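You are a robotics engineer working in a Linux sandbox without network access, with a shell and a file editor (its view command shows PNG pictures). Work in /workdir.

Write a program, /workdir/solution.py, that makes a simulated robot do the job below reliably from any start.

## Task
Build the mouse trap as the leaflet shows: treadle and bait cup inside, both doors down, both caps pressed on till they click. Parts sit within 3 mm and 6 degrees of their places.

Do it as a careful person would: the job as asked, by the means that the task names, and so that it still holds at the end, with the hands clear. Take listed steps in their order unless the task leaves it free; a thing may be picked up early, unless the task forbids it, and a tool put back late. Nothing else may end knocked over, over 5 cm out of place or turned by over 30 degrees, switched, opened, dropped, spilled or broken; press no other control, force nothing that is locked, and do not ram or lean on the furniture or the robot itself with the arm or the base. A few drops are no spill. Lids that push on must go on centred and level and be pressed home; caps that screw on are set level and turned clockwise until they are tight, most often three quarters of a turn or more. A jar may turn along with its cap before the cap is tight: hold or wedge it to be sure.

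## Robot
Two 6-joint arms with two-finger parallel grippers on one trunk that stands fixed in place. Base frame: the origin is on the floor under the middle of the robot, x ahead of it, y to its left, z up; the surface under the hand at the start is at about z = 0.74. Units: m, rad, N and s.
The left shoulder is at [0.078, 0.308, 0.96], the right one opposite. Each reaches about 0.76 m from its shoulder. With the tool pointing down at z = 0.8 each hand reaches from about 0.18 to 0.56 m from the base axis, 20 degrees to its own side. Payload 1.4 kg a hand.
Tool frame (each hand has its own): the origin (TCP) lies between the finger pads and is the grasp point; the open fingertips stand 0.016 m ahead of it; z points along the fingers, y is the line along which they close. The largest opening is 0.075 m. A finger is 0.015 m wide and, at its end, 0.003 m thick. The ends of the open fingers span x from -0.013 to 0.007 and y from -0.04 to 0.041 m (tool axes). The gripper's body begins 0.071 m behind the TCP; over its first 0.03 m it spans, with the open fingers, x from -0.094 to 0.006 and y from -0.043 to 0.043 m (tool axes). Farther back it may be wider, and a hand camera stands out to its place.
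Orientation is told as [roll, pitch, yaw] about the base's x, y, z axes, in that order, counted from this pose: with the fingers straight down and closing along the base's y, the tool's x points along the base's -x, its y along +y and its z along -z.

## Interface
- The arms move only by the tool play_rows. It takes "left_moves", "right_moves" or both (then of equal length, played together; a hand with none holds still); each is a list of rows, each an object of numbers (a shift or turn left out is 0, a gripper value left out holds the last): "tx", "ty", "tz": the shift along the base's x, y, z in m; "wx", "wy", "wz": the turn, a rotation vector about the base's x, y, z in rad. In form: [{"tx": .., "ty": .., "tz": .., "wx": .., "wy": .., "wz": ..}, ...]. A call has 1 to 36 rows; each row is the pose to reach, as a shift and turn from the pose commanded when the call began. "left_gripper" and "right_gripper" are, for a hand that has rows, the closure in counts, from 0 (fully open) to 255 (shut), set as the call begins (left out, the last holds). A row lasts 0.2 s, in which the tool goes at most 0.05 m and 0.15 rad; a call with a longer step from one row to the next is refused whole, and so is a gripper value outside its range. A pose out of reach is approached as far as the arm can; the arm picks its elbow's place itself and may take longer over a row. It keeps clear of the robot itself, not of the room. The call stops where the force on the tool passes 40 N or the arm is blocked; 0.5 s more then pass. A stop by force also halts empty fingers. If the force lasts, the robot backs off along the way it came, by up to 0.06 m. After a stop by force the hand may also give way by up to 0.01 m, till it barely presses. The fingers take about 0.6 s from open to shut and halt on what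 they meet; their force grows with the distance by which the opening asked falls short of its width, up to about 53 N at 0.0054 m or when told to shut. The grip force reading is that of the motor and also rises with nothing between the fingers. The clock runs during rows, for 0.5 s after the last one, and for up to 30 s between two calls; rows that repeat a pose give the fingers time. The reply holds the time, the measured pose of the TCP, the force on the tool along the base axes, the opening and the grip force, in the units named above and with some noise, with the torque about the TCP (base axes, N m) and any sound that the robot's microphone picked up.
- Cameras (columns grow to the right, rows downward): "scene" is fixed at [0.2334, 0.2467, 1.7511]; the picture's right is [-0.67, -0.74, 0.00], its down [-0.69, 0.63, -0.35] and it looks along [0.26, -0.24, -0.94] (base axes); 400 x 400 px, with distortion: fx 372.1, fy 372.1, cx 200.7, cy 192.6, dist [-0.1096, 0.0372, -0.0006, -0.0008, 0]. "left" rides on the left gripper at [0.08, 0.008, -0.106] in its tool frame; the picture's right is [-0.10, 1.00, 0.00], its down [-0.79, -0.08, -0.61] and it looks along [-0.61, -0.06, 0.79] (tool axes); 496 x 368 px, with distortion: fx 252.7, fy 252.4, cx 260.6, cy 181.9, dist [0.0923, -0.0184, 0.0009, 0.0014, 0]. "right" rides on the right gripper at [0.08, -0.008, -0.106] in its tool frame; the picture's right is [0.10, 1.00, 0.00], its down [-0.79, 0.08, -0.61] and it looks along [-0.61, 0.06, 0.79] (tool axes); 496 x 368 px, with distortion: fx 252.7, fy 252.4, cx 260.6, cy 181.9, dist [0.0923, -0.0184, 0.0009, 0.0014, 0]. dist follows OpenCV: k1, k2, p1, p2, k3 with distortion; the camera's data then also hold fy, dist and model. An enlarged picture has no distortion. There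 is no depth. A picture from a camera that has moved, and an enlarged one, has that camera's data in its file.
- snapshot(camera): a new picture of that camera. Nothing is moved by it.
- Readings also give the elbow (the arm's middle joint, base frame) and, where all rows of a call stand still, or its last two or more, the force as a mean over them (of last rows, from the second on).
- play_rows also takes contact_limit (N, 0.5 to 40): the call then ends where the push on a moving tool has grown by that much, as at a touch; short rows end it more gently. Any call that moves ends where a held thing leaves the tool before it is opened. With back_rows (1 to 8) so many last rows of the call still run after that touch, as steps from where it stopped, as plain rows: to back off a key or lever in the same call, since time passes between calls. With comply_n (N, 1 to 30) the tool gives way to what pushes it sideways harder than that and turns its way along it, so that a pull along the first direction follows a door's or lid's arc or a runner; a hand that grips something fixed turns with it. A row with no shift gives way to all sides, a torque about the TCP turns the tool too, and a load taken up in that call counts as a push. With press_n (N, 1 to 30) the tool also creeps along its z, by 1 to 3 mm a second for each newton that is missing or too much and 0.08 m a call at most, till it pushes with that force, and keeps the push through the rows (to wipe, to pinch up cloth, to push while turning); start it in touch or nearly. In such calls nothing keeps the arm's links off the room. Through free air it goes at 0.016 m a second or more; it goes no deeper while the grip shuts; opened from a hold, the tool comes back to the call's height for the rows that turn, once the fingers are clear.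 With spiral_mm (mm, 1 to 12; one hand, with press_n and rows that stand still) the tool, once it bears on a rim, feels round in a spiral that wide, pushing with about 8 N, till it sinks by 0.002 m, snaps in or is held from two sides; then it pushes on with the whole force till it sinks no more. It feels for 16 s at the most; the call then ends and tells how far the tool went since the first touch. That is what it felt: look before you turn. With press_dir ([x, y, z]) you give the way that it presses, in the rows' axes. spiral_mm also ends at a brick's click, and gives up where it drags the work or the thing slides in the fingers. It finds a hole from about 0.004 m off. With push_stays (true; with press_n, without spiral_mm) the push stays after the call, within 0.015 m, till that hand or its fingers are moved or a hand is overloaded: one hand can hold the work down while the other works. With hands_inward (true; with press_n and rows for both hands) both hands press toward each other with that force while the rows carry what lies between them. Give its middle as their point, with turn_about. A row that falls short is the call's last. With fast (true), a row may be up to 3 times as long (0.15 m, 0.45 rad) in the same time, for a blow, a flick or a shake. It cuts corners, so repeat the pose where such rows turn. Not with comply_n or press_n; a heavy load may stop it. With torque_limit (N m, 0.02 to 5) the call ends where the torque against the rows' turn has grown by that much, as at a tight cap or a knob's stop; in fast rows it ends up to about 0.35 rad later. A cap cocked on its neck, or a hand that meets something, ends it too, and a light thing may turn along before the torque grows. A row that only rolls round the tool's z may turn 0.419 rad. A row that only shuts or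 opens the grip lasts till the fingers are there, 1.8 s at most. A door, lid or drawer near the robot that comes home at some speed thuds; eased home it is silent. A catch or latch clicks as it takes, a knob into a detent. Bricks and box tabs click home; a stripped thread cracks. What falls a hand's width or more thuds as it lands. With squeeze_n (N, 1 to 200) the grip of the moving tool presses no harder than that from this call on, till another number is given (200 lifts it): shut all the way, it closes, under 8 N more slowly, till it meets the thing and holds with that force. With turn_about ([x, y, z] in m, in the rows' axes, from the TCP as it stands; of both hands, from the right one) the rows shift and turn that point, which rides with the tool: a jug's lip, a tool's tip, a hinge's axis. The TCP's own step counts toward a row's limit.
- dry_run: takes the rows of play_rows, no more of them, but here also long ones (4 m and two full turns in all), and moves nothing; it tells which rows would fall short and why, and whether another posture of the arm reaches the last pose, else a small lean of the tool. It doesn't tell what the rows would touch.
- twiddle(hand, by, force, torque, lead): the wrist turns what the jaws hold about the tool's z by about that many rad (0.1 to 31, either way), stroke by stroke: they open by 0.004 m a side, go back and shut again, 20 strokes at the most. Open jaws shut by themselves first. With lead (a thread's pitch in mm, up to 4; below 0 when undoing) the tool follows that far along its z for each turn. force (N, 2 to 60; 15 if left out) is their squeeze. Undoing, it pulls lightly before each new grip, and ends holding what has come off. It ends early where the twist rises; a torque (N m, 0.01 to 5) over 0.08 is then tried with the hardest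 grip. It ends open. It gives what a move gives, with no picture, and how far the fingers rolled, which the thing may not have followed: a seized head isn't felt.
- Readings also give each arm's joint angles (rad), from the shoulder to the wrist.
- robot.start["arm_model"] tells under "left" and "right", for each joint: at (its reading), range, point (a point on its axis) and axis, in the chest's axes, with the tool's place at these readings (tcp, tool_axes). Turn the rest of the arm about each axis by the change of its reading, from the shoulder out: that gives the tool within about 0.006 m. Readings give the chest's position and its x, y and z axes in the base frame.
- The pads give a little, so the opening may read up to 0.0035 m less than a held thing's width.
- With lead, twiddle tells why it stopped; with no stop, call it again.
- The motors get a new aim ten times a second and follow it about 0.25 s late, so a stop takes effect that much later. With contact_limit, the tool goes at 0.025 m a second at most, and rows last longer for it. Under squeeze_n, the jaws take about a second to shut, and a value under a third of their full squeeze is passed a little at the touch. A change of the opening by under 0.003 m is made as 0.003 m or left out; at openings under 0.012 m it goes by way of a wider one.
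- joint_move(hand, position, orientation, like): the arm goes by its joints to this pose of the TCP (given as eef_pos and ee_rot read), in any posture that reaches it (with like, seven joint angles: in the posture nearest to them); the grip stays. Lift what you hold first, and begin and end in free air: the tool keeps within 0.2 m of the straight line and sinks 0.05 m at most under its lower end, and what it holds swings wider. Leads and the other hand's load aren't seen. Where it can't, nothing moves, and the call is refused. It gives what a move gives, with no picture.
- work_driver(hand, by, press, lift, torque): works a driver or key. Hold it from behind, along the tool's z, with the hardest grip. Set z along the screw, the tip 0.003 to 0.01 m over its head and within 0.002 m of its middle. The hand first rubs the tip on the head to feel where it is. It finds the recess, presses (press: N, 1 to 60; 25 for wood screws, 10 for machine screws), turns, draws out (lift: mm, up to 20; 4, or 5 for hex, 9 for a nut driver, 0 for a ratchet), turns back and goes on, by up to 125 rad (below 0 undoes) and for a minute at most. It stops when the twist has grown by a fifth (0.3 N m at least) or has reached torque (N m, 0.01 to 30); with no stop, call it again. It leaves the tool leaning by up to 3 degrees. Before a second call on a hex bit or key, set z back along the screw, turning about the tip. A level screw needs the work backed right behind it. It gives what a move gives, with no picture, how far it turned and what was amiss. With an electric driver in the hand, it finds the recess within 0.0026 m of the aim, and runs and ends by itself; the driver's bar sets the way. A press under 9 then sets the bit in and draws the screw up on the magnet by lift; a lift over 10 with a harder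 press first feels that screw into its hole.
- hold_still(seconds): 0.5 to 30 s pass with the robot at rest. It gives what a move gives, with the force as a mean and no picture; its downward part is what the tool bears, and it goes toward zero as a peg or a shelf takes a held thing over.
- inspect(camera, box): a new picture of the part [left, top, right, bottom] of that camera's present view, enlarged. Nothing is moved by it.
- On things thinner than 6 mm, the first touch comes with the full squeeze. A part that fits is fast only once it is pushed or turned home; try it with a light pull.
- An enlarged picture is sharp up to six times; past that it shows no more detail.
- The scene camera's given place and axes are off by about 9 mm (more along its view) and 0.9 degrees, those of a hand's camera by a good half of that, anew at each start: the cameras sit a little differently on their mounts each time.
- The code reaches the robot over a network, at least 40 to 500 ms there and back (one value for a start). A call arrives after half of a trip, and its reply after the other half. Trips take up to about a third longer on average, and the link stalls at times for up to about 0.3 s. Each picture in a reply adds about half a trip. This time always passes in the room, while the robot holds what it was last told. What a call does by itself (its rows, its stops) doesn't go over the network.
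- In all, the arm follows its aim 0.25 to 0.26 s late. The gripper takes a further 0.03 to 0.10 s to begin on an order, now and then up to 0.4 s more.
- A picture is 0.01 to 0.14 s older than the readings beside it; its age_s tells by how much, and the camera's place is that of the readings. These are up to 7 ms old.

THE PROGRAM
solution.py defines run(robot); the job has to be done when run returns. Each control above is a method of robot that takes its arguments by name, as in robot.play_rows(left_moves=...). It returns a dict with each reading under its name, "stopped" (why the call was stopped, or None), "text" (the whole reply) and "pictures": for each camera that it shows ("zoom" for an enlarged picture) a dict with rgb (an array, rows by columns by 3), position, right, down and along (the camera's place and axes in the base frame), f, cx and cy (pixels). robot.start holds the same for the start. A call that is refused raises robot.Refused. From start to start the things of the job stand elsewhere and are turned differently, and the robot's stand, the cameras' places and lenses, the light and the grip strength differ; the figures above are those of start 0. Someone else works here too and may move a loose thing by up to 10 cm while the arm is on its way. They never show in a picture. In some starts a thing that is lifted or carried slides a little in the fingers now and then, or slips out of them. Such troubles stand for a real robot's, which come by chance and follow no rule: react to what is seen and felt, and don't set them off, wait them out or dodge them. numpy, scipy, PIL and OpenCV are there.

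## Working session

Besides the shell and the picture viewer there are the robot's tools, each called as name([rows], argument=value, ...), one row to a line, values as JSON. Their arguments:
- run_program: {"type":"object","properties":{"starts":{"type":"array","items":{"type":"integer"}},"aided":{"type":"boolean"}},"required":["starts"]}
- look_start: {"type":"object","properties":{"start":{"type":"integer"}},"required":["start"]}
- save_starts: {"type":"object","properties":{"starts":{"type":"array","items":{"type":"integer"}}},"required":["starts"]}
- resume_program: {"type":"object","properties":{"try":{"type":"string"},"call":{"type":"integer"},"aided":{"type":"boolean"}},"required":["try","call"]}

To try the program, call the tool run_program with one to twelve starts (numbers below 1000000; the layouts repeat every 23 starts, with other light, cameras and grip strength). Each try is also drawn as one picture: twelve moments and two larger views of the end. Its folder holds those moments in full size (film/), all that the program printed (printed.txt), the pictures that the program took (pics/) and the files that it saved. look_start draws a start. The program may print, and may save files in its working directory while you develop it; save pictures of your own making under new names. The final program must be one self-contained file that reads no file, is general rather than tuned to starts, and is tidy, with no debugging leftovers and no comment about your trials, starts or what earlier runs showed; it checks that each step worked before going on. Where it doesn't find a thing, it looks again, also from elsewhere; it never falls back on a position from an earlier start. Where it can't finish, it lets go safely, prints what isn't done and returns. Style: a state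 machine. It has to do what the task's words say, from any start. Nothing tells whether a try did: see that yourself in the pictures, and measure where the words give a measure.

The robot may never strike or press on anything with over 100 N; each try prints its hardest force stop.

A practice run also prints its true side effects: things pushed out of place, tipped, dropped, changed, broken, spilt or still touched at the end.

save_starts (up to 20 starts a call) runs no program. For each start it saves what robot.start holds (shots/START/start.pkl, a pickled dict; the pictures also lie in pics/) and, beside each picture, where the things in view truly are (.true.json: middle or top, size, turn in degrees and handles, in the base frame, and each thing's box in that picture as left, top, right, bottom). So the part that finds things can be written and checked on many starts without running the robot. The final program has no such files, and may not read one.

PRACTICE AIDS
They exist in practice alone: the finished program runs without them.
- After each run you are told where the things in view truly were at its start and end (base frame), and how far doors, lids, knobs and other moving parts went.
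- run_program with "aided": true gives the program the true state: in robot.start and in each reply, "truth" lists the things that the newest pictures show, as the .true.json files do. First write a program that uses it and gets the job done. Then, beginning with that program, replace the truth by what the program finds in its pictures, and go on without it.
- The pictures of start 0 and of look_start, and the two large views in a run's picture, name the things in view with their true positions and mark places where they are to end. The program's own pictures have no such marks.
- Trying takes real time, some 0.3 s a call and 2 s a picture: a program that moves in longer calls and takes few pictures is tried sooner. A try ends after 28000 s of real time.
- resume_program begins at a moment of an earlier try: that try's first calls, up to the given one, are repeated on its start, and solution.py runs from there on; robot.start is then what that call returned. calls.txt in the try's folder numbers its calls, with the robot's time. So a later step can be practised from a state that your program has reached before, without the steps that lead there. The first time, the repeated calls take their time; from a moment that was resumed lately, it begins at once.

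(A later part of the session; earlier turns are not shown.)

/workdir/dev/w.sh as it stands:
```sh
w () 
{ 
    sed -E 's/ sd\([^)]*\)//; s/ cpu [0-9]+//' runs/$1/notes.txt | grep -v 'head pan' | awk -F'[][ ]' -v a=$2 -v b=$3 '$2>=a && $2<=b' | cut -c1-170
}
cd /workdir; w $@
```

```bash
cd /workdir; cat src/e_kinds.py src/g_world.py
```

```text
# ---------------------------------------------------------------- the things of the job

LEANS = (-36, -15, 0, 12, 24, 36, 46, 54, 62)
HALF_TURN, UNHOOKED = turn(2, np.pi), 3


class Grip:
    """A way to hold a spot of that width. G is the tool's pose in the thing's frame; cost tells how awkward it is.

    after is the grip that it becomes when the closing fingers turn the thing into line with them.
    """

    def __init__(self, G, width, cost=0.0, after=None):
        self.G, self.width, self.cost, self.after = G, width, cost, after or self


def grips(point, yaws, width, cost=0.0, leans=LEANS):
    """Grips from above. point is (x, y, height of the fingertips); lengths in mm, angles in degrees."""
    found = []
    for yaw in yaws:
        for lean in leans:
            G = tool_pose(np.array(point) * MM, yaw * DEG, lean * DEG) @ inv(PAD)
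            tips = apply(G, gripper_shape(0).corners[0])[:, 2].min()
            found.append(Grip(shift(z=point[2] * MM - tips) @ G, width * MM, cost + ((lean - 8) / 40) ** 2))
    return found


def skewed(straight, tilts=(), twists=(), follows=1.0):
    """These grips and, for more reach, the same tilted sideways or twisted about the upright by so many degrees.

    The closing fingers take the thing along by all of a twist, and by the share follows of a tilt.
    """
    found = list(straight)
    for grip in straight:
        frame = flat(*(grip.G @ PAD)[:3, 3], np.arctan2(-grip.G[0, 1], grip.G[1, 1]))
        for (axis, angle), sign in product([(0, tilt) for tilt in tilts] + [(2, twist) for twist in twists], (-1, 1)):
            G, left = (frame @ turn(axis, share * sign * angle * DEG) @ inv(frame) @ grip.G for share in (1, 1 - follows))
            after = grip if axis or follows == 1 else Grip(left, grip.width + 3 * MM) if follows else None
            found.append(Grip(G, grip.width, grip.cost + 0.8 + angle / 30, after))
    return found


def pinched(kind, T):
    """Grips from above on a fallen thing, each across an axis that is about level."""
    up, found = T[2, :3], []
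    for point, axis, width in kind.pinches:
        axis = unit(np.cross(Z, up)) if kind.round and axis is Y and abs(up[2]) < 0.97 else axis
        for y in (axis, -axis) if abs(axis @ up) < 0.6 else ():
            x = unit(np.cross(y, up))
            for lean in (-36, -31, -24, -12, 5, 24, 36, 43, 49):
                G = pose(np.c_[x, y, np.cross(x, y)], np.array(point) * MM) @ tool_pose((0, 0, 0), 0, lean * DEG) @ inv(PAD)
                sunk = max(TABLE_Z + 1.5 * MM - lowest(gripper_shape((width + 20) * MM, False), T @ G), 0)
                if sunk < 8 * MM:
                    found.append(Grip(shift(*sunk * up) @ G, width * MM, 80 * sunk + 2 * (axis @ up) ** 2))
    return found


def fingertip(tool):
    """The lowest corner of the shut fingers' ends."""
    return min(apply(tool, np.vstack(gripper_shape(0).corners[0:8:4])), key=lambda corner: corner[2])


def touches(kind, T):
    """Grips of no width, to drag a thing: the shut fingertips are hooked over its far edge, or only set on its top."""
    found = []

    def free(point):
        return kind.shape.distance(apply(inv(T), [point]))[0] > 2.5 * MM

    for top in apply(T, np.array(kind.tops) * MM) + kind.round * kind.shape.high[0] * Z:
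        hooked = free(top)
        for yaw, lean, roll in product(range(-160, 161, 20), (0, 20, 40, 55, 66), (-85, -45, 0, 45, 85)):
            tool = tool_pose((0, 0, 0), yaw * DEG, lean * DEG) @ turn(2, roll * DEG)
            if ((lean or not roll) and lean - abs(roll) / 3 < 42 and free(top + 4 * MM * Z)
                    and not (hooked and (lean > 60 or free(top - 0.012 * tool[:3, 2] * [1, 1, 0])))):
                cost = lean / 60 + abs(roll) / 150 + UNHOOKED * (not hooked)
                found.append(Grip(inv(T) @ shift(*(top - fingertip(tool))) @ tool, 0, cost))
    return found


@lru_cache(maxsize=None)
def snug(shape, grip, way):
    """The least opening at which the gripper comes off a thing that it holds by this grip, going that way."""
    poses = [shift(*np.multiply(way, distance)) @ grip.G for distance in (0, 0.007, 0.016)]
    for opening in np.arange(grip.width + 2 * MM, OPEN, 3 * MM) if grip.width else [0]:
        if all(apart(gripper_shape(opening), G, shape, np.eye(4), -0.5 * MM) for G in poses):
            return opening - 2 * MM
    return np.inf


class Look:
    """Redness, blueness and lightness against the table's, their spread, and the solids that have this colour.

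    A highlight takes the colour up to the share gloss of the way to white.
    """

    def __init__(self, colour, spread, gloss=0.0, solids=slice(None)):
        self.colour, self.spread, self.gloss, self.solids = np.float32(colour), np.float32(spread), gloss, solids


class Kind:
    """A sort of thing. It is the same folds times in a turn, and its origin rests that many mm above the table.

    holds are its grips when it stands. pinches, each a point, an axis and a width in mm, serve when it has fallen.
    tops are spots by which it can be dragged; a round thing has its middle there.
    """

    def __init__(self, name, shape, folds=1, look=None, holds=(), pinches=(), tops=(), rest=0.0, squeeze=200, berth=4.0):
        self.name, self.shape, self.folds, self.look = name, shape, folds, look
        self.grips, self.pinches, self.tops = holds, pinches, tops
        self.rest, self.squeeze, self.berth = TABLE_Z + rest * MM, squeeze, berth * MM
        self.turns, self.round = turn(2, np.arange(folds) * 2 * np.pi / folds), folds > 2
        self.patch = shape.corners[look.solids] if look else None

    def stands(self, T):
        return T[2, 2] > 0.985 and abs(T[2, 3] - self.rest) < 5 * MM

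    def levelled(self, T):
        return flat(*T[:2, 3], self.rest, yaw_of(T))

    def at_rest(self, T):
        """A measured pose without the errors that the table rules out."""
        if self.stands(T):
            return self.levelled(T)
        return laid(self.shape, T) if lowest(self.shape, T) < TABLE_Z + 3 * MM else T

    def like(self, T, other):
        """Pose T in the like turn that is nearest to another pose."""
        return min(T @ self.turns, key=lambda turned: gap(turned, other)[1])


FRAME = Kind("robot's frame", frame_shape(), berth=11)
RACK = Kind("door rack", rack_shape())
LEAFLET = Kind("leaflet", leaflet_shape(), 1, Look((-0.2, 0.22, 0.6), (0.06, 0.1, 0.25), 0, slice(1)), berth=15)
BOARD = Kind("board", board_shape(), 1, Look((-0.08, -0.03, 0.44), (0.06, 0.09, 0.15), 0.5, slice(1)),
             [grip for y in (-POST_Y, POST_Y) for grip in grips((0, y, 42), range(0, 360, 30), 6, 0, (5, 30, 50))],
             rest=BOARD_TOP, berth=2.5)
DOOR = Kind("door", door_shape(), 2, Look((0.72, 0.1, -0.15), (0.2, 0.2, 0.35), 0.4, slice(1, 2)),
            grips((0, 0, 86), [90], 12, 0.9) + grips((0, 0, 89.7), [0], 39.2),
            [((0, 0, 99), Y, 39.2), ((0, 0, 76), Y, 62), ((0, 0, 50), Y, 62)],
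            list(product((-1, 1), (-18, 18), (15, 65))), rest=6)
GUIDE = Kind("guide", guide_shape(), 2, Look((-0.8, -0.13, -0.5), (0.13, 0.15, 0.3), 0.8),
             skewed(grips((0, 0, 57), [90], 16) + grips((0, -22, 57), [90], 16, 0.5, LEANS[-3:]), [12], [25, 40]),
             [((0, -31.3, 40), Y, 10.2), ((0, 31.3, 40), Y, 10.2), ((0, 0, 68), X, 16)],
             list(product((-8, 8), (-22, 22), [68])), berth=6)
TREADLE = Kind("treadle", treadle_shape(), 1, Look((-0.09, -0.7, 0.3), (0.1, 0.22, 0.3), 0.4, slice(2)),
               skewed(grips((1, 0, 10), [0, 180], 4) + grips((1, 0, 17), [0, 180], 4, 0.3, LEANS[-3:]), [], [25])
               + grips((1, 0, 10), [90, 270], 22, 0.3) + grips((1, 0, 17), [90, 270], 22, 0.6, LEANS[-3:]),
               [((0, 0, 4.7), X, 52), ((0, 0, 4.7), Y, 38)])
CUP = Kind("cup", cup_shape(), 24, Look((-0.5, 0.7, -0.4), (0.16, 0.18, 0.35), 0.4),
           grips((0, 0, 10), [0], 24), [((0, 0, 14), Y, 24), ((0, 0, 12), Z, 24)], [(0, 0, 12)], squeeze=20)
TUNNEL = Kind("tunnel", tunnel_shape(), 2, Look((-0.19, 0.19, 0.04), (0.07, 0.08, 0.2), 0.3),
              skewed([grip for x in (-52, -35, -18, 18, 35) for grip in grips((x, 0, 36), [0], 56, (x / 60) ** 2)],
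                     [9, 17], follows=0.5),
              [((x, 0, 35), Y, 56) for x in (-50, 0, 50)],
              [(a * x, b * y, TUNNEL_TOP) for x, y in ((50, 36), (40, 19)) for a in (-1, 1) for b in (-1, 1)])
HANDLE = Kind("handle", handle_shape(), 2, Look((-0.25, 0.26, 0.25), (0.07, 0.09, 0.25), 1, slice(1)),
              skewed(grips((0, 0, 21), [90], 12.9), [20, 35, 50], [25], follows=0) + grips((0, 0, 13), [0], 47.9, 0.6),
              [((0, 0, 22), Y, 47.9), ((0, 0, 32), Z, 12.9), ((0, -33, 1.5), X, 18), ((0, 33, 1.5), X, 18)])
CAP = Kind("cap", cap_shape(), 24, Look((-0.17, 0.19, -0.8), (0.08, 0.1, 0.3), 0.3),
           grips((0, 0, 2.5), [0], 15), [((0, 0, 11), Y, 15), ((0, 0, 5), Y, 15), ((0, 0, 8), Z, 16)], [(0, 0, 8)])
PARTS = DOOR, GUIDE, TREADLE, CUP, TUNNEL, HANDLE, CAP


class Seat:
    """A part's place on the board, in mm. The part is lined up gate mm above it, just clear of what it meets."""

    def __init__(self, kind, place, gate):
        self.kind, self.T, self.gate = kind, shift(*np.array(place) * MM), gate * MM

    def takes(self, local):
        """Whether a part at this pose on the board sits in the seat."""
        middle = shift(*self.kind.shape.points.mean(0))
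        distance, angle = gap(local @ middle, self.kind.like(self.T, local) @ middle)
        return distance < 3 * MM and (np.arccos(min(local[2, 2], 1)) if self.kind.round else angle) < 5 * DEG


LEAFLET_STEPS = ([Seat(TREADLE, (FORK_X - AXLE_X, 0, 0), 12.5), Seat(CUP, (RING_X, 0, 0), 10.5)]
                 + [Seat(GUIDE, (x, 0, 0), 14.5) for x in (-GUIDE_X, GUIDE_X)]
                 + [Seat(TUNNEL, (0, 0, 0), GUIDE_TOP + 3.5)]
                 + [Seat(DOOR, (x, 0, 0), GUIDE_TOP + 3.5) for x in (-GUIDE_X, GUIDE_X)]
                 + [Seat(HANDLE, (0, 0, TUNNEL_TOP), POST_TOP - TUNNEL_TOP + 3.5)]
                 + [Seat(CAP, (0, y, TUNNEL_TOP + PLATE_TOP), 13.5) for y in (-POST_Y, POST_Y)])
TRAP = Kind("trap", joined([(BOARD.shape, np.eye(4))] + [(seat.kind.shape, seat.T) for seat in LEAFLET_STEPS]), berth=8)


class Thing:
    """A thing at world pose T. stand is the rack that holds it, and quality tells how well it last fitted."""

    def __init__(self, kind, T):
        self.kind, self.shape, self.T, self.stand, self.quality = kind, kind.shape, T, None, 0.0

    def fallen(self):
        return self.T[2, 2] < 0.87


# ---------------------------------------------------------------- what stands where

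SAFE_Z = TABLE_Z + 0.11
TUCKED = np.array([0, -0.15, 1.75, 1.2, 0, 0])
BARE_HAND = [(gripper_shape(OPEN), np.eye(4))]


def resting(heading):
    return np.r_[heading, REST[1:]]


def clears_table(gripper, T):
    """Whether the fingers are above the table, and the camera well above it."""
    return lowest(gripper, T) > TABLE_Z + MM and apply(T, gripper.corners[-1])[:, 2].min() > TABLE_Z + 0.008


def arms_apart(name, q, other, other_q):
    distances = np.linalg.norm(balls(name, q)[..., None, :] - balls(other, other_q), axis=-1)
    return (distances - RADII - RADII[:, None]).min() > 0.025


class World:
    """The table and all that is known to stand on it.

    built maps each filled seat to its part's pose on the board, whose shape takes the part in. lost are parts that
    may have fallen, at their last known poses. missed are sightings that proved false, and ghosts did so twice.
    """

    def __init__(self):
        self.table, self.frame, self.board = Table(), Thing(FRAME, np.eye(4)), None
        self.things, self.built, self.lost, self.missed, self.ghosts = [self.frame], {}, [], [], []

    def of(self, *kinds):
        return [thing for thing in self.things if thing.kind in kinds]

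    def near(self, T):
        return [part for part in self.of(*PARTS) if np.linalg.norm(part.T[:2, 3] - T[:2, 3]) < 0.16]

    def open_seats(self):
        return [seat for seat in LEAFLET_STEPS if seat not in self.built]

    def missing(self):
        """The kinds of the parts that are still needed and not found, once for each part."""
        wanted = [seat.kind for seat in self.open_seats()]
        return [kind for kind in PARTS for _ in range(wanted.count(kind) - len(self.of(kind)))]

    def add(self, kind, T):
        thing = Thing(kind, T)
        self.things.append(thing)
        if kind is DOOR and kind.stands(T):
            thing.stand = self.add(RACK, T)
        return thing

    def move(self, thing, T):
        for one in filter(None, (thing, thing.stand)):
            one.T = T

    def forget(self, thing):
        self.things = [one for one in self.things if one not in (thing, thing.stand)]

    def lose(self, thing):
        self.forget(thing)
        self.lost.append(thing)

    def miss(self, thing):
        """Takes in that a part is not where it was seen."""
        if not thing.kind.stands(thing.T):
            return self.lose(thing)
        self.forget(thing)
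        again = any(one.kind is thing.kind and gap(one.T, thing.T)[0] < 0.015 for one in self.missed)
        (self.ghosts if again else self.missed).append(thing)

    def presume_fallen(self):
        """Takes the missing parts for fallen ones, each near the place where one like it was last missed."""
        self.ghosts = []
        for kind in self.missing():
            last = [thing for thing in self.missed if thing.kind is kind][-1:]
            self.missed = [thing for thing in self.missed if thing not in last]
            self.lost += last or [Thing(kind, None)]

    def assembly(self, without=None):
        parts = [(seat.kind.shape, T) for seat, T in self.built.items() if seat is not without]
        return joined([(BOARD.shape, np.eye(4))] + parts)

    def build_in(self, seat, local):
        self.built[seat] = seat.kind.like(seat.T, local)
        self.board.shape = self.assembly()

    def reopen(self, seat):
        self.lose(Thing(seat.kind, self.board.T @ self.built.pop(seat)))
        self.board.shape = self.assembly()

    def in_way(self, name, q, bodies, skip=(), margin=0.0, wall=0.02):
        """The things that the arm at q comes too near to. bodies are (shape, pose in the tool frame), gripper first.

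        The table and the walls count as the robot's frame, which cannot be moved either.
        """
        tool, centres, radii = forward(name, q), balls(name, q)[:ARM_BALLS], RADII[:ARM_BALLS] + margin
        bodies = [(shape, tool @ at) for shape, at in bodies]
        corners = np.vstack([apply(T, shape.hull) for shape, T in bodies])
        if (corners[:, 2].min() < TABLE_Z + margin or apply(tool, bodies[0][0].corners[-1])[:, 2].min() < TABLE_Z + 0.008
                or self.table.inside(corners)[1].min() < wall + margin or (self.table.inside(centres)[1] < radii).any()):
            return [self.frame]
        things = [thing for thing in self.things if thing not in skip]
        middles = np.array([thing.T[:3, :3] @ thing.shape.middle + thing.T[:3, 3] for thing in things])[:, None]
        reach = np.array([thing.shape.size / 2 + thing.kind.berth + margin for thing in things])
        by_hand = np.linalg.norm(middles - corners, axis=2).min(1) < reach + 0.05
        by_arm = (np.linalg.norm(middles - centres, axis=2) - radii).min(1) < reach
        return [thing for thing, hand_near, arm_near in zip(things, by_hand, by_arm) if (
            hand_near and any(not apart(shape, T, thing.shape, thing.T, margin + thing.kind.berth) for shape, T in bodies)
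            or arm_near and thing is not self.frame and (thing.shape.distance(apply(inv(thing.T), centres)) < radii).any())]

    def grazed(self, thing, T, poses):
        """The things that a load comes too near to when it goes from pose T through these poses."""
        for other in self.things:
            berth = other.kind.berth + 3 * MM
            if other not in (thing, thing.stand) and not all(apart(thing.shape, P, other.shape, other.T, berth) for P in poses):
                if (apart(thing.shape, T, other.shape, other.T, berth)
                        or not all(apart(thing.shape, P, other.shape, other.T, -MM) for P in poses)):
                    yield other

    def parking(self, name):
        """The posture in which an arm waits: drawn in, and turned as far outward as the walls allow."""
        postures = map(resting, np.linspace(-0.7, 0.5, 7))
        return next((q for q in postures if not self.in_way(name, q, BARE_HAND, margin=0.025)), resting(0))

    def route(self, hand, start, goal, other):
        """Joint angles to pass on a clear way from start to goal, or None."""
        name, bodies = hand.name, hand.bodies()
        skip, floor = [hand.load], SAFE_Z + 0.04 if self.missing() else SAFE_Z - 0.025
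        ends = forward(name, np.array([start, goal]))
        floor = min([floor] + [lowest(shape, T @ at) - 0.005 for shape, at in bodies for T in ends])
        close = set(self.in_way(name, start, bodies, skip))

        def clear(q, margin):
            T = forward(name, q)
            gone, left = np.linalg.norm(T[:3, 3] - ends[:, :3, 3], axis=1)
            hit = set(self.in_way(name, q, bodies, skip, min(margin, 0.2 * min(gone, left) - 0.003), 0.012))
            return (min(lowest(shape, T @ at) for shape, at in bodies) > floor
                    and arms_apart(name, q, other.name, other.joints()) and not (hit - close if gone < 0.06 else hit))

        raised = [inverse(name, shift(z=z) @ ends) for z in (0.025, 0.06)]
        tucked = [[q + share * (TUCKED - q) * [0, 1, 1, 1, 0, 0] for q in (start, goal)] for share in (0.1, 0.2, 0.4, 0.7, 1)]
        ways = [[*via, goal] for via in [[]] + [via for via in raised if hand.allows(via).all()] + tucked]
        for margin in 0.016, 0.002:
            for way in ways:
                if all(clear(q, margin) for a, b in zip([start] + way, way)
                       for q in np.linspace(a, b, int((np.abs(b - a) * [2, 2, 2, 1, 1, 0.6]).max() / 0.1) + 2)[1:]):
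                    return way
        return None

    def lowered(self, hand, way):
        """The same way with the load only just above what stands under it, so that it cannot fall far."""
        tools, bodies = forward(hand.name, np.array(hand.steps(way, 0.02, hand.joints()))), hand.bodies()
        floors = tools[:, 2, 3].copy()
        for k, T in enumerate(tools[1:-1], 1):
            for q in inverse(hand.name, np.array([shift(z=-depth) @ T for depth in np.arange(0.01, 0.2, 0.01)])):
                if not hand.allows(q) or self.in_way(hand.name, q, bodies, [hand.load], 0.014):
                    break
                floors[k] -= 0.01
        rows = np.arange(len(tools))
        ramps = floors - 0.02 * np.maximum(np.abs(rows[:, None] - rows) - 1, 0)
        tools[:, 2, 3] = np.minimum(tools[:, 2, 3], ramps.max(1))
        return inverse(hand.name, tools)

    def on_board(self, thing):
        return not apart(thing.shape, thing.T, TRAP.shape, self.board.T, 2 * MM)

    def room(self, shape, poses, others):
        """How far a shape at each of these poses stays from the others and from the table's edges, seen from above."""
        cell, corner = 0.004, np.array([-0.1, -1.0])
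        cells = np.dstack(np.mgrid[:325, :500]) * cell + corner
        free = np.uint8(np.minimum(*self.table.inside(cells)) > 0.01)
        for other in others:
            for corners in other.shape.corners:
                ij = np.int32(np.rint((apply(other.T, corners)[:, :2] - corner) / cell))
                cv2.fillConvexPoly(free, cv2.convexHull(ij[:, ::-1].copy()), 0)
        distance = cv2.distanceTransform(free, cv2.DIST_L2, 5) * cell
        counts = ((shape.high - shape.low) / 0.02).astype(int) + 2
        points = np.stack(np.meshgrid(*map(np.linspace, shape.low, shape.high, counts))).reshape(3, -1)
        ij = np.rint((poses[:, :2, :3] @ points + poses[:, :2, 3:] - corner[:, None]) / cell).astype(int)
        return distance[ij[:, 0].clip(0, 324), ij[:, 1].clip(0, 499)].min(1)
```

```bash
cd /workdir/dev; ./w.sh 035_start74 360 680 | cut -c1-200 | head -150
```

```text
[368 618s]  descend 2.9 (0.86 0.07 2.91 | -0.02 -0.07 -0.09) lags [-0.4, -0.6, -0.1, -0.4, -0.9, -1.1, -1.1, 2.9] F [-2.0, 0.7, 8.3]
[370 618s]  held #115 q0.49 n37 d(6.02 -0.24 4.50 | 0.04 -14.00 -0.51) w55.1 
[370 618s]  board #116 q0.72 n1435 d(0.20 1.16 -0.93 | 0.06 0.08 0.18) 
[370 618s]   off (-0.85 0.33 0.67 | -0.08 -0.33 -0.04) side 0.94 up 0.67 F [-2.0, 0.7, 8.3]
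[370 618s] RELEASE
[371 623s]  forget tunnel
[372 625s]  grip 66.0 -> 66.3
[373 628s] CHECK
[375 628s]  board #117 q0.70 n1472 d(0.60 0.16 -0.41 | 0.01 0.14 -0.08) 
[375 628s]  built tunnel #118 q0.64 n198 d(-0.51 -0.02 0.22 | -0.44 -0.11 0.15) ok
[376 634s] PLAN
[376 634s] MOVE door right lean 0 w39 cost 0.7 0.3 [ 0.513  -0.1874] -> seat
[376 634s] APPROACH
[378 646s]  grip 58.2 -> 58.5
[381 649s]  loose #119 q0.66 n145 d(0.33 -0.39 -1.69 | -0.81 -0.35 0.16) 
[381 649s] GRASP
[382 654s]  settle (0.02 -1.89 0.87 | -0.03 -0.05 0.16) looks 0
[383 654s]  loose #120 q0.73 n122 d(-0.84 1.66 -1.02 | -0.26 0.05 0.07) 
[384 656s]  settle (-0.75 -0.30 -0.32 | -0.16 0.00 0.17) looks 1
[385 656s]  loose #121 q0.73 n122 d(0.35 -0.19 -1.07 | -0.28 0.03 -0.00) 
[395 669s]  descend -0.2 (1.52 0.84 -0.22 | -0.24 0.03 0.05) lags [-0.7, 1.3, 0.4, 0.0, -0.5, -0.7, -0.3, -0.2] F [-0.6, -0.6, 0.3]
[396 671s]  grip 0.0 -> 38.8
[396 671s] LIFT
[398 674s]  held #122 q0.75 n105 d(-1.93 0.48 -1.44 | 0.32 0.74 0.15) w38.8 
[398 674s] CARRY
[400 682s]  board #123 q0.66 n610 d(0.11 -0.70 -0.94 | -0.07 -0.23 0.12) 
[401 682s]  held #124 q0.49 n87 d(-15.20 -1.70 0.58 | -0.72 9.82 -0.66) w38.8 
[401 682s] REROUTE
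[402 682s]  held #125 q0.67 n108 d(0.09 0.30 -0.28 | 0.23 0.11 0.20) w38.8 
[402 682s] CARRY
[404 688s]  board #126 q0.70 n635 d(-0.57 0.28 0.05 | 0.07 -0.06 0.00) 
[405 688s]  held #127 q0.51 n108 d(32.63 -0.54 6.50 | -0.25 -18.04 -0.29) w38.8 
[406 693s]  settle (-1.03 -0.42 -1.34 | 0.03 -0.14 0.24) looks 0
[408 693s]  held #128 q0.59 n108 d(-1.05 0.59 0.36 | 0.33 0.46 0.44) w38.8 
[408 693s]  board #129 q0.72 n1057 d(0.11 -0.41 -0.25 | -0.07 -0.04 0.02) 
[408 693s]   off (0.07 0.33 96.06 | -0.27 -0.70 -0.11) side 0.30 up 96.06 F [0.1, 0.8, -1.5]
[408 693s] LINE_UP
[409 696s]  settle (0.97 0.27 2.16 | 0.29 -0.22 0.05) looks 1
[411 696s]  held #130 q0.62 n107 d(-3.38 1.01 -0.26 | 0.53 2.10 0.32) w38.8 
[411 696s]  board #131 q0.71 n1047 d(-0.36 0.66 0.60 | 0.01 0.07 -0.06) 
[411 696s]   off (-1.78 -0.13 82.39 | 0.00 1.52 -0.13) side 1.95 up 82.39 F [0.3, -0.3, 0.8]
[412 699s]  settle (-1.23 0.77 0.85 | 0.18 0.25 -0.09) looks 2
[414 699s]  held #132 q0.58 n108 d(-1.50 0.34 -0.31 | 0.20 0.99 0.07) w38.8 
[414 699s]  board #133 q0.71 n1063 d(0.43 0.13 -0.48 | -0.07 -0.03 -0.08) 
[414 699s]   off (2.58 -0.06 83.18 | -0.61 -0.96 -0.16) side 2.72 up 83.17 F [0.8, 0.1, 0.9]
[415 703s]  settle (0.08 1.30 0.74 | 0.14 -0.20 0.12) looks 3
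[417 703s]  held #134 q0.60 n108 d(-0.35 0.29 0.29 | 0.16 0.05 0.13) w38.8 
[417 703s]  board #135 q0.71 n1065 d(0.29 -0.32 -0.25 | -0.11 0.00 -0.10) 
[417 703s]   off (2.73 -0.46 82.77 | -0.22 -1.12 -0.05) side 2.82 up 82.77 F [-0.4, -0.4, 0.4]
[418 706s]  settle (0.72 -0.69 0.59 | 0.01 -0.14 -0.18) looks 3
[420 706s]  held #136 q0.68 n108 d(-1.33 0.47 -0.40 | 0.31 0.95 0.08) w38.8 
[420 706s]  board #137 q0.71 n1049 d(0.28 0.09 -0.07 | -0.06 -0.03 -0.07) 
[420 706s]   off (-1.26 -0.19 81.22 | 0.16 0.73 0.12) side 1.32 up 81.22 F [-0.1, -0.1, 0.3]
[420 706s] INSERT
[425 713s]  descend 71.2 (-0.42 -0.02 71.20 | 0.02 -0.21 -0.17) lags [0.8, 0.7, 0.6, -0.6, 0.1, -0.7, 1.4, 4.8] F [1.3, 0.3, 15.4]
[427 713s]  held #138 q0.68 n94 d(-0.47 0.03 0.14 | 0.04 0.17 0.08) w38.8 
[427 713s]  board #139 q0.70 n1120 d(-0.06 -0.53 -1.39 | -0.11 -0.52 0.06) 
[427 713s]   off (0.22 -0.38 69.44 | -0.37 -1.49 0.03) side 1.00 up 69.44 F [1.3, 0.3, 15.4]
[427 713s] UNJAM
[429 718s] LINE_UP
[430 720s]  settle (-0.27 -1.37 -0.35 | 0.00 -0.28 0.14) looks 3
[432 720s]  held #140 q0.68 n108 d(0.01 -0.51 -0.10 | -0.27 0.06 -0.11) w38.8 
[432 720s]  board #141 q0.71 n1061 d(-0.21 0.32 0.05 | 0.00 0.02 -0.04) 
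[432 720s]   off (-0.95 0.20 80.38 | -0.14 0.31 -0.15) side 1.08 up 80.38 F [0.7, 0.2, 0.2]
[432 720s] INSERT
[437 727s]  descend 71.8 (0.02 -0.82 71.85 | -0.11 0.05 -0.16) lags [1.1, -1.8, -0.4, -0.7, 0.1, -0.0, 1.8, 5.5] F [-0.8, 1.4, 14.3]
[439 727s]  held #142 q0.68 n93 d(-0.07 -0.45 -0.09 | -0.23 0.07 -0.11) w38.8 
[439 727s]  board #143 q0.70 n1128 d(0.90 -0.14 -1.39 | -0.22 -0.28 -0.07) 
[439 727s]   off (-0.32 0.00 69.88 | -0.09 -0.24 0.22) side 0.30 up 69.88 F [-0.8, 1.4, 14.3]
[439 727s] UNJAM
[441 731s] LINE_UP
[442 733s]  settle (0.79 -0.16 2.03 | 0.27 -0.34 -0.08) looks 3
[444 733s]  held #144 q0.62 n108 d(-2.12 0.70 -0.07 | 0.36 1.28 0.09) w38.8 
[444 733s]  board #145 q0.70 n1046 d(0.73 0.20 0.25 | -0.06 -0.00 -0.02) 
[444 733s]   off (-1.62 -0.13 82.25 | 0.25 1.21 0.08) side 1.67 up 82.25 F [0.4, 0.2, -0.5]
[445 736s]  settle (-0.19 0.29 0.30 | -0.00 0.15 -0.14) looks 3
[447 736s]  held #146 q0.63 n108 d(-2.43 0.68 0.03 | 0.34 1.41 0.08) w38.8 
[447 736s]  board #147 q0.72 n1058 d(-0.91 -0.38 0.79 | -0.01 0.12 0.02) 
[447 736s]   off (-1.36 0.03 81.49 | 0.00 0.40 0.06) side 1.56 up 81.49 F [0.7, 1.0, -1.0]
[448 740s]  settle (-0.19 -0.99 -0.74 | 0.05 -0.00 -0.04) looks 3
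[450 740s]  held #148 q0.58 n108 d(-1.31 0.51 0.10 | 0.25 0.73 0.08) w38.8 
[450 740s]  board #149 q0.71 n1065 d(0.18 -0.23 -0.16 | -0.08 0.01 -0.07) 
[450 740s]   off (1.09 -0.28 81.60 | -0.22 -0.78 0.12) side 1.20 up 81.60 F [-0.9, -0.2, -0.9]
[450 740s] INSERT
[459 752s]  descend 54.3 (0.61 0.37 54.27 | -0.11 -0.41 -0.27) lags [1.5, 0.8, 0.6, 0.7, 0.3, -0.1, 1.5, 5.4] F [0.9, 0.5, 14.3]
[461 752s]  held #150 q0.68 n90 d(0.60 0.21 -0.18 | 0.15 -0.26 0.01) w38.8 
[461 752s]  board #151 q0.66 n1156 d(-0.58 -1.52 -1.21 | -0.09 0.61 0.10) 
[461 752s]   off (4.24 -1.50 52.93 | -0.04 -0.79 0.06) side 4.03 up 52.97 F [0.9, 0.5, 14.3]
[469 766s]  descend 56.2 (2.11 2.27 56.22 | 0.12 0.10 0.10) lags [7.3, 7.6, 7.8, 6.9, 7.5, 7.0, 7.6, 7.7] F [1.5, 0.2, 13.9]
[471 766s]  held #152 q0.69 n90 d(0.82 0.48 -0.15 | 0.31 -0.37 0.11) w38.8 
[471 766s]  board #153 q0.66 n1167 d(-0.95 -1.39 -0.99 | -0.05 0.56 0.15) 
[471 766s]   off (4.00 -1.21 52.92 | 0.10 -0.06 -0.07) side 3.74 up 52.95 F [1.5, 0.2, 13.9]
[479 780s]  descend 55.2 (0.69 -2.99 55.16 | -0.29 1.24 0.05) lags [7.0, 7.4, 7.3, 7.0, 7.1, 7.0, 6.9, 6.6] F [2.0, -0.2, 11.5]
[481 780s]  held #154 q0.70 n85 d(0.77 -0.13 -0.13 | -0.01 -0.35 -0.03) w38.8 
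[481 780s]  board #155 q0.56 n1091 d(-2.09 -2.37 -1.11 | -0.33 0.54 0.29) 
[481 780s]   off (-4.74 -1.64 52.16 | -0.30 1.23 -0.30) side 5.73 up 52.10 F [2.0, -0.2, 11.5]
[481 780s] UNJAM
[483 785s] LINE_UP
[484 787s]  settle (1.25 -0.00 2.97 | 0.27 0.39 0.33) looks 3
[486 787s]  held #156 q0.49 n110 d(28.85 -0.11 4.95 | 0.03 -15.32 -0.07) w38.8 
[486 787s]  board #157 q0.70 n1064 d(0.04 -0.24 0.19 | -0.06 -0.02 -0.02) 
[486 787s]   off (3.02 1.02 82.22 | 0.63 -0.91 0.31) side 3.34 up 82.22 F [-0.3, -0.4, 0.1]
[487 792s]  settle (1.09 -0.45 0.68 | -0.24 0.13 -0.10) looks 3
[489 792s]  held #158 q0.68 n108 d(0.54 1.14 -0.18 | 0.67 -0.23 0.32) w38.8 
[489 792s]  board #159 q0.70 n1077 d(-0.47 -0.01 -0.16 | -0.04 0.04 -0.02) 
[489 792s]   off (-1.86 -0.16 82.56 | 0.32 0.70 0.09) side 1.98 up 82.55 F [-0.6, 0.5, -0.2]
[490 795s]  settle (-1.01 0.20 -0.62 | 0.19 0.02 -0.01) looks 3
[492 795s]  held #160 q0.67 n109 d(-0.55 0.85 -0.07 | 0.46 0.35 0.26) w38.8 
[492 795s]  board #161 q0.71 n1063 d(-0.42 -0.58 -0.22 | -0.08 0.02 0.01) 
[492 795s]   off (-1.18 0.02 81.03 | -0.44 0.58 -0.09) side 1.26 up 81.03 F [0.5, 0.0, -0.2]
[492 795s] INSERT
[497 802s]  descend 71.8 (0.24 -0.21 71.82 | -0.02 0.22 0.10) lags [3.0, 0.7, -0.6, -0.1, 0.2, -0.1, 1.7, 5.1] F [0.9, 0.7, 14.0]
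[499 802s]  held #162 q0.70 n93 d(0.18 1.37 0.05 | 0.77 -0.11 0.53) w38.8 
[499 802s]  board #163 q0.71 n1115 d(-0.26 -1.26 -1.28 | -0.13 -0.11 0.14) 
[499 802s]   off (-1.14 -0.21 69.81 | 0.30 -0.38 0.04) side 1.09 up 69.81 F [0.9, 0.7, 14.0]
[499 802s] UNJAM
[501 806s] LINE_UP
[502 808s]  settle (2.19 -0.91 1.40 | -0.04 -0.31 0.10) looks 3
[504 808s]  held #164 q0.68 n109 d(-1.10 0.59 0.01 | 0.51 0.61 0.26) w38.8 
[504 808s]  board #165 q0.71 n1050 d(-0.82 0.34 0.38 | 0.04 0.05 -0.03) 
[504 808s]   off (-1.43 -0.32 81.52 | 0.72 0.46 0.34) side 1.71 up 81.52 F [0.7, 0.0, 0.7]
[505 812s]  settle (0.18 1.14 0.31 | -0.18 0.14 -0.09) looks 3
[507 812s]  held #166 q0.49 n112 d(28.49 -1.37 5.19 | -0.76 -15.37 0.30) w38.8 
[507 812s]  board #167 q0.70 n1069 d(0.30 -0.17 0.16 | 0.01 0.02 0.02) 
[507 812s]   off (3.13 -0.64 81.95 | -0.31 -0.76 0.10) side 3.23 up 81.95 F [-1.7, -1.1, -1.1]
[508 816s]  settle (0.41 -0.78 0.29 | -0.16 0.17 0.24) looks 3
[510 816s]  held #168 q0.67 n109 d(-0.27 -0.21 -0.07 | -0.02 0.17 0.17) w38.8 
[510 816s]  board #169 q0.71 n1072 d(0.33 0.42 0.32 | 0.04 0.03 0.00) 
[510 816s]   off (-1.42 0.04 81.54 | 0.14 0.60 -0.31) side 1.63 up 81.54 F [0.1, 0.4, 0.4]
[511 819s]  settle (-0.27 -0.02 -0.13 | -0.22 -0.16 -0.01) looks 3
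[513 819s]  held #170 q0.65 n109 d(-1.55 -0.21 -0.10 | -0.04 0.91 0.05) w38.8 
[513 819s]  board #171 q0.70 n1047 d(-0.26 -0.49 -0.18 | -0.06 0.01 0.08) 
[513 819s]   off (-1.47 0.06 81.81 | 0.09 0.56 -0.17) side 1.57 up 81.81 F [-0.3, -0.8, 0.3]
[514 822s]  settle (0.27 -1.14 0.14 | 0.27 0.15 0.19) looks 3
[516 822s]  held #172 q0.64 n108 d(-2.11 0.66 0.13 | 0.48 1.12 0.39) w38.8 
[516 822s]  board #173 q0.71 n1058 d(0.10 -0.96 -0.53 | -0.13 -0.05 0.01) 
[516 822s]   off (-1.67 -0.49 82.13 | 0.21 0.29 0.16) side 1.82 up 82.13 F [0.9, 0.8, -0.1]
[516 822s] INSERT
[521 830s]  descend 72.2 (-0.19 0.01 72.25 | 0.19 -0.32 -0.14) lags [0.3, -0.1, 0.1, -0.8, -0.8, 0.0, 2.1, 5.2] F [1.3, 0.9, 14.6]
[523 830s]  held #174 q0.66 n109 d(0.41 0.41 0.04 | 0.36 -0.28 0.20) w38.8 
[523 830s]  board #175 q0.67 n1115 d(0.68 -2.02 -1.34 | -0.10 -1.30 0.11) 
[523 830s]   off (2.07 -1.36 68.45 | -0.31 -2.97 -0.16) side 4.00 up 68.38 F [1.3, 0.9, 14.6]
[523 830s] UNJAM
[525 834s] LINE_UP
[526 836s]  settle (1.77 -2.86 0.07 | 0.43 -1.56 -0.08) looks 3
[528 836s]  held #176 q0.66 n109 d(-1.37 0.45 0.15 | 0.42 0.71 0.10) w38.8 
[528 836s]  board #177 q0.71 n1057 d(-0.38 0.45 0.45 | 0.07 0.11 -0.04) 
[528 836s]   off (-1.65 -0.57 82.04 | 0.12 0.57 0.31) side 2.03 up 82.04 F [-0.9, 0.4, 0.6]
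[529 839s]  settle (-0.81 1.50 -0.29 | 0.12 0.13 0.11) looks 3
[531 839s]  held #178 q0.46 n121 d(28.89 -0.47 5.02 | -0.27 -15.48 1.16) w38.8 
```

```bash
cd /workdir; sed -n 1,325p src/b_shape.py | sed -n '120,325p'; cat dev/hook.py | head -120
```

```text
        view = unit(eye - self.points)
        f1, f2 = (self.n1 * view).sum(1), (self.n2 * view).sum(1)
        side, mid = unit(np.cross(self.tangent, view)), unit(self.n1 + self.n2)
        side *= np.sign(np.where(self.limb != 0, self.limb, (side * mid).sum(1)))[:, None]
        rim = (np.abs(self.limb) == 1) | (f1 * f2 < 0)
        facing = np.where(self.limb == WIRE, np.abs((side * mid).sum(1)) > 0.33, rim | (np.maximum(f1, f2) > 0.03))
        return self.points + self.radius * np.where(rim[:, None], side, mid), facing, rim, side


def joined(bodies):
    """One shape made of (shape, pose) pairs."""
    s = Shape()
    for shape, T in bodies:
        s.solids += [planes @ inv(T) for planes in shape.solids]
        s.corners += [apply(T, corners) for corners in shape.corners]
        s.ribs.append(apply(T, shape.skin))
        turned = [vectors @ T[:3, :3].T for vectors in (shape.tangent, shape.n1, shape.n2)]
        s.rows.append(np.hstack([apply(T, shape.points), *turned, shape.rows[:, 12:]])[shape.limb != WIRE])
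    return s.done()


def lowest(shape, T):
    return (shape.hull @ T[2, :3]).min() + T[2, 3]


def laid(shape, T):
    """Pose T raised or lowered till the shape touches the table."""
    return shift(z=TABLE_Z - lowest(shape, T)) @ T


def apart(a, A, b, B, margin):
    """Whether shape a at pose A keeps that far from shape b at pose B."""
    T = inv(B) @ A
    if np.linalg.norm(apply(T, a.middle) - b.middle) > (a.size + b.size) / 2 + margin:
        return True
    for one, other, at in ((a, b, T), (b, a, inv(T))):
        P = apply(at, one.skin)
        P = P[((P > other.low - margin) & (P < other.high + margin)).all(1)]
        if len(P) and other.distance(P).min() < margin:
            return False
    return True


BOARD_TOP = 14.0
POST_Y, POST_TOP, GUIDE_X, FORK_X, RING_X = 43.0, 73.8, 78.8, -45.0, 38.0
AXLE_X, GUIDE_TOP, TUNNEL_TOP, MESH, PLATE_TOP = -22.0, 78.0, 60.0, 6.35, 3.4


def board_shape():
    """Origin in the middle of the top face, x towards the ring."""
    s = Shape(3.0)
    s.box((-110.4, 110.4), (-58.3, 58.3), (-BOARD_TOP, 0), 2.2, 0.7)
    for b in (-1, 1):
        s.cue = GREY
        s.lathe((0, b * POST_Y, 0), Z, [(2.95, 0), (2.95, POST_TOP - 0.8), (2, POST_TOP)])
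        s.block([(x, b * y, z) for x in (-60, 60)
                 for y, z in [(28.65, 0), (32.6, 0), (32.6, 9.1), (30.5, 9.1), (28.65, 4.8)]], weight=0.6)
        for a in (-1, 1):
            s.cue = GREY
            s.lathe((a * GUIDE_X, b * 44, 0), Z, [(2.8, 0), (2.8, 10.4), (1.6, 11.2)])
            s.cue = BLACK
            s.block([(FORK_X + a * x, b * y, z) for y in (19.85, 24.3)
                     for x, z in [(2.55, 0), (6.45, 0), (6.45, 9.1), (4.55, 9.1), (2.55, 4.95)]])
    s.lathe((RING_X, 0, 0), Z, [(16.4, 0), (16.4, 7)], solid=False)
    s.circle((RING_X, 0, 7), Z, 13.9)
    return s.done()


def treadle_shape():
    s = Shape(2.0, YELLOW)
    s.box((-26, 26), (-19, 19), (4, 5.5))
    s.box((-10, 12), (-2, 2), (5.5, 28), 0.6)
    s.box((20, 25), (-10, 10), (0, 4), weight=0)
    s.cue = GREY
    s.lathe((AXLE_X, -22, 2), Y, [(2, 0), (2, 44)])
    return s.done()


def cup_shape():
    s = Shape(2.0, GREY)
    s.lathe((0, 0, 0), Z, [(11, 0), (12, 1.2), (12, 23.8)])
    s.circle((0, 0, 23.8), Z, 9.9)
    return s.done()


def guide_shape():
    s = Shape(3.0, GREEN)
    for b in (-1, 1):
        s.box((-8, 8), (b * 32.2, b * 36.4), (0, GUIDE_TOP))
        s.box((-8, 8), (b * 36.4, b * 52), (0, 9.6))
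        s.circle((0, b * 44, 9.6), Z, 3.4)
        s.box((b * 4.2, b * 8), (-26.2, 26.2), (57.8, GUIDE_TOP))
        for a in (-1, 1):
            s.box((a * 4.2, a * 8), (b * 26.2, b * 32.2), (0, GUIDE_TOP))
    return s.done()


def tunnel_shape():
    s = Shape(3.0, GREY)
    x, y, z, r = 68.8, 26.7, 58.3, 1.25
    s.box((-70, 70), (-28, 28), (56.8, TUNNEL_TOP), weight=0)
    for b in (-1, 1):
        s.box((-70, 70), (b * 25.3, b * 28), (0, TUNNEL_TOP), weight=0)
        s.rod((3 - x, b * y, z - 0.3), (x - 3, b * y, z - 0.3), r, 0.5)
        s.rod((3 - x, b * y, r), (x - 3, b * y, r), r, 0.5)
        s.rod((b * x, 3 - y, z), (b * x, y - 3, z), r, 2)
        for a in (-1, 1):
            s.rod((a * x, b * y, 3), (a * x, b * y, z - 3), r, 1.2)
    s.step = MESH
    for k in np.arange(-10, 11):
        s.wire((k * MESH, -2.5 * MESH, 58.55), (k * MESH, 2.5 * MESH, 58.55), X)
    for k in np.arange(-2.5, 3):
        s.wire((-10 * MESH, k * MESH, 58.55), (10 * MESH, k * MESH, 58.55), Y)
    s.step = 3.0
    for b in (-1, 1):
        s.wire((b * (x + MESH), 3 - y, z), (b * (x + MESH), y - 3, z), X, -2)
    return s.done(depth=1.3)


def door_shape():
    s = Shape(3.0, GREY)
    s.box((-1.05, 1.05), (-31, 31), (0, 88), weight=0.6)
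    s.cue, s.step = RED, 2.0
    s.box((-5.95, 5.95), (-19.7, 19.7), (86.6, 102), 1.3)
    return s.done()


def handle_shape():
    s = Shape(2.5, GREY)
    s.box((-9, 9), (-53, 53), (0, PLATE_TOP))
    for b in (-1, 1):
        s.circle((0, b * POST_Y, PLATE_TOP), Z, 3.76)
        s.rod((0, b * 22, 5), (0, b * 22, 26.5), 1.9)
        s.lathe((0, b * 22, PLATE_TOP), Z, [(1.9, 0), (1.9, 28)], seen=False)
    s.cue = PLAIN
    s.lathe((0, -17, 31.9), Y, [(6.45, 0), (6.45, 34)])
    return s.done()


def cap_shape():
    s = Shape(1.5, BLACK)
    s.lathe((0, 0, 0), Z, [(7.5, 0), (7.5, 13), (4, 16)])
    return s.done()


def rack_shape():
    """The part of the rack that is round one door, in that door's frame."""
    s = Shape()
    s.box((-28, 28), (-44, 44), (-6, 25), weight=0)
    return s.done()


def leaflet_shape():
    """The sheet leans back towards +y on a stand; the origin is under the middle of the two."""
    s = Shape(12.0)
    sheet = [(-210, -96.5, 2), (210, -96.5, 2), (210, 52, 263), (-210, 52, 263)]
    face = unit(np.array([0, -261, 148.5]))
    s.block([corner - depth * face for corner in sheet for depth in (0, 1)], weight=0)
    s.block([(x, y, z) for x in (-205, 205) for y, z in [(-90, 0), (55, 258), (96.5, 0)]], weight=0)
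    for a, b in zip(sheet, sheet[1:] + sheet[:1]):
        s.edge(a, b, face, unit(np.cross(np.subtract(b, a), face)) - 0.9 * face)
    return s.done(depth=100)


def frame_shape():
    """The robot's cross bar, its mast and the feet of its arms, in the base frame."""
    s = Shape()
    s.box((-80, 161), (-435, 435), (797, 861), weight=0)
    s.box((-50, 10), (-30, 30), (861, 1500), weight=0)
    for b in (-1, 1):
        s.lathe((60, b * 300, 861), Z, [(45, 0), (45, 130)], seen=False)
    return s.done()


def finger_outline(width):
    """The edges of both fingers that the hand's own camera sees, in the tool frame."""
    s = Shape(1.5, BLACK)
    w = width / MM / 2
    for b in (-1, 1):
        near = [(6.13, b * (w + 2.82), 15.7), (6.35, b * (w + 7.53), -11.1), (6.68, b * (w + 14.29), -28)]
        far = [(-4.68, b * w, 16.1), (-17.2, b * w, 2), (-32.63, b * (w + 1.05), -15)]
        for k in range(2):
            s.edge(near[k], near[k + 1], X, (-0.6, 0.8 * b, 0))
            s.edge(far[k], far[k + 1], -b * Y, unit(Z - X))
        s.edge((6, b * (w + 0.3), 16.41), (6, b * (w + 2.52), 16.41), X, Z, weight=3)
    return s.done()


@lru_cache(maxsize=None)
def gripper_of(opening, whole):
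    s, w = Shape(), opening / 2
    levels = [(16.4, -4.7, 2.9), (-11, -29, 7.6), (-30, -50, 15.5), (-47, -86, 29), (-63, -90, 29)]
    for b in (-1, 1):
        for pair in zip(levels, levels[1:]):
            s.solid([(x, b * y, z) for z, far, thick in pair for x in (far, 6.5) for y in (w, w + thick)])
    s.box((-94, 7), (-50, 50), (-90, -56), weight=0)
    if whole:
        s.lathe((-44, 0, -195), Z, [(32, 0), (32, 105)], seen=False)
        s.box((-20, 80), (-14, 14), (-123, -110), weight=0)
        s.solid([(88 + x, y, -117 + z) for y in (-21, 21) for x, z in [(17, 0), (-17, 0), (0, 17), (0, -17)]])
    return s.done()


def gripper_shape(width, whole=True):
    """Fingers and body in the tool frame; the whole of it also has the wrist and the camera."""
    return gripper_of(2 * round(width / MM / 2), whole)

# ======================================================== development hook (not part of the final program)
import pickle as _pk, os as _os, time as _tm, traceback as _tb
np.set_printoptions(precision=4, suppress=True, linewidth=200)
class _Rec:
    def __init__(s, robot):
        s._r = robot; s.start = robot.start; s.Refused = robot.Refused; s.n = 0; s.truth = robot.start.get('truth')
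        s.f = open('log.pks', 'wb'); s._put('start', {}, robot.start)
    def _put(s, name, k, r):
        if isinstance(r, dict):
            r = dict(r); r['pictures'] = {c: {**p, 'rgb': cv2.imencode('.png', p['rgb'], [cv2.IMWRITE_PNG_COMPRESSION, 1])[1].tobytes()} for c, p in r.get('pictures', {}).items()}
        _pk.dump((name, k, r), s.f); s.f.flush()
    def __getattr__(s, name):
        def call(**k):
            s.n += 1; _G['n'] = s.n
            try: r = getattr(s._r, name)(**k)
            except s.Refused as e:
                s._put(name, k, 'refused: ' + str(e)); note('REFUSED', name, e); raise
            s._put(name, k, r)
            if r.get('truth'): s.truth = r['truth']
            if 'time' in r: _G['t'] = r['time']
            if r.get('stopped'): note('STOP', r['stopped'][:110])
            extra = {a: b for a, b in r.items() if not a.startswith(('left_', 'right_', 'chest', 'stop', 'time', 'text', 'pictures', 'truth')) and 'times; it has' not in a and 'joints allow' not in a and a != 'taken' and 'head pan' not in a}
            if extra: note('EXTRA', str(extra)[:300])
            return r
        return call
_G = {'n': 0, 't': 0, 'f': None, 'k': 0}
def note(*a):
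    if _G['f'] is None: _G['f'] = open('notes.txt', 'w')
    print('[%d %.0fs]' % (_G['n'], _G['t']), *a, file=_G['f'], flush=True)
def mmdeg(T):
    d = log6(T) if np.ndim(T) == 2 else T
    return '(%.2f %.2f %.2f | %.2f %.2f %.2f)' % (*(d[:3] / MM), *(d[3:] / DEG))
_run = run
def run(robot):
    t0 = _tm.process_time()
    try: _run(robot if isinstance(robot, _Rec) or type(robot).__name__ == "Replay" else _Rec(robot))
    except Exception:
        note(_tb.format_exc()); print(_tb.format_exc()[-600:])
    print('calls', _G['n'], 'cpu %.0f' % (_tm.process_time() - t0))
```

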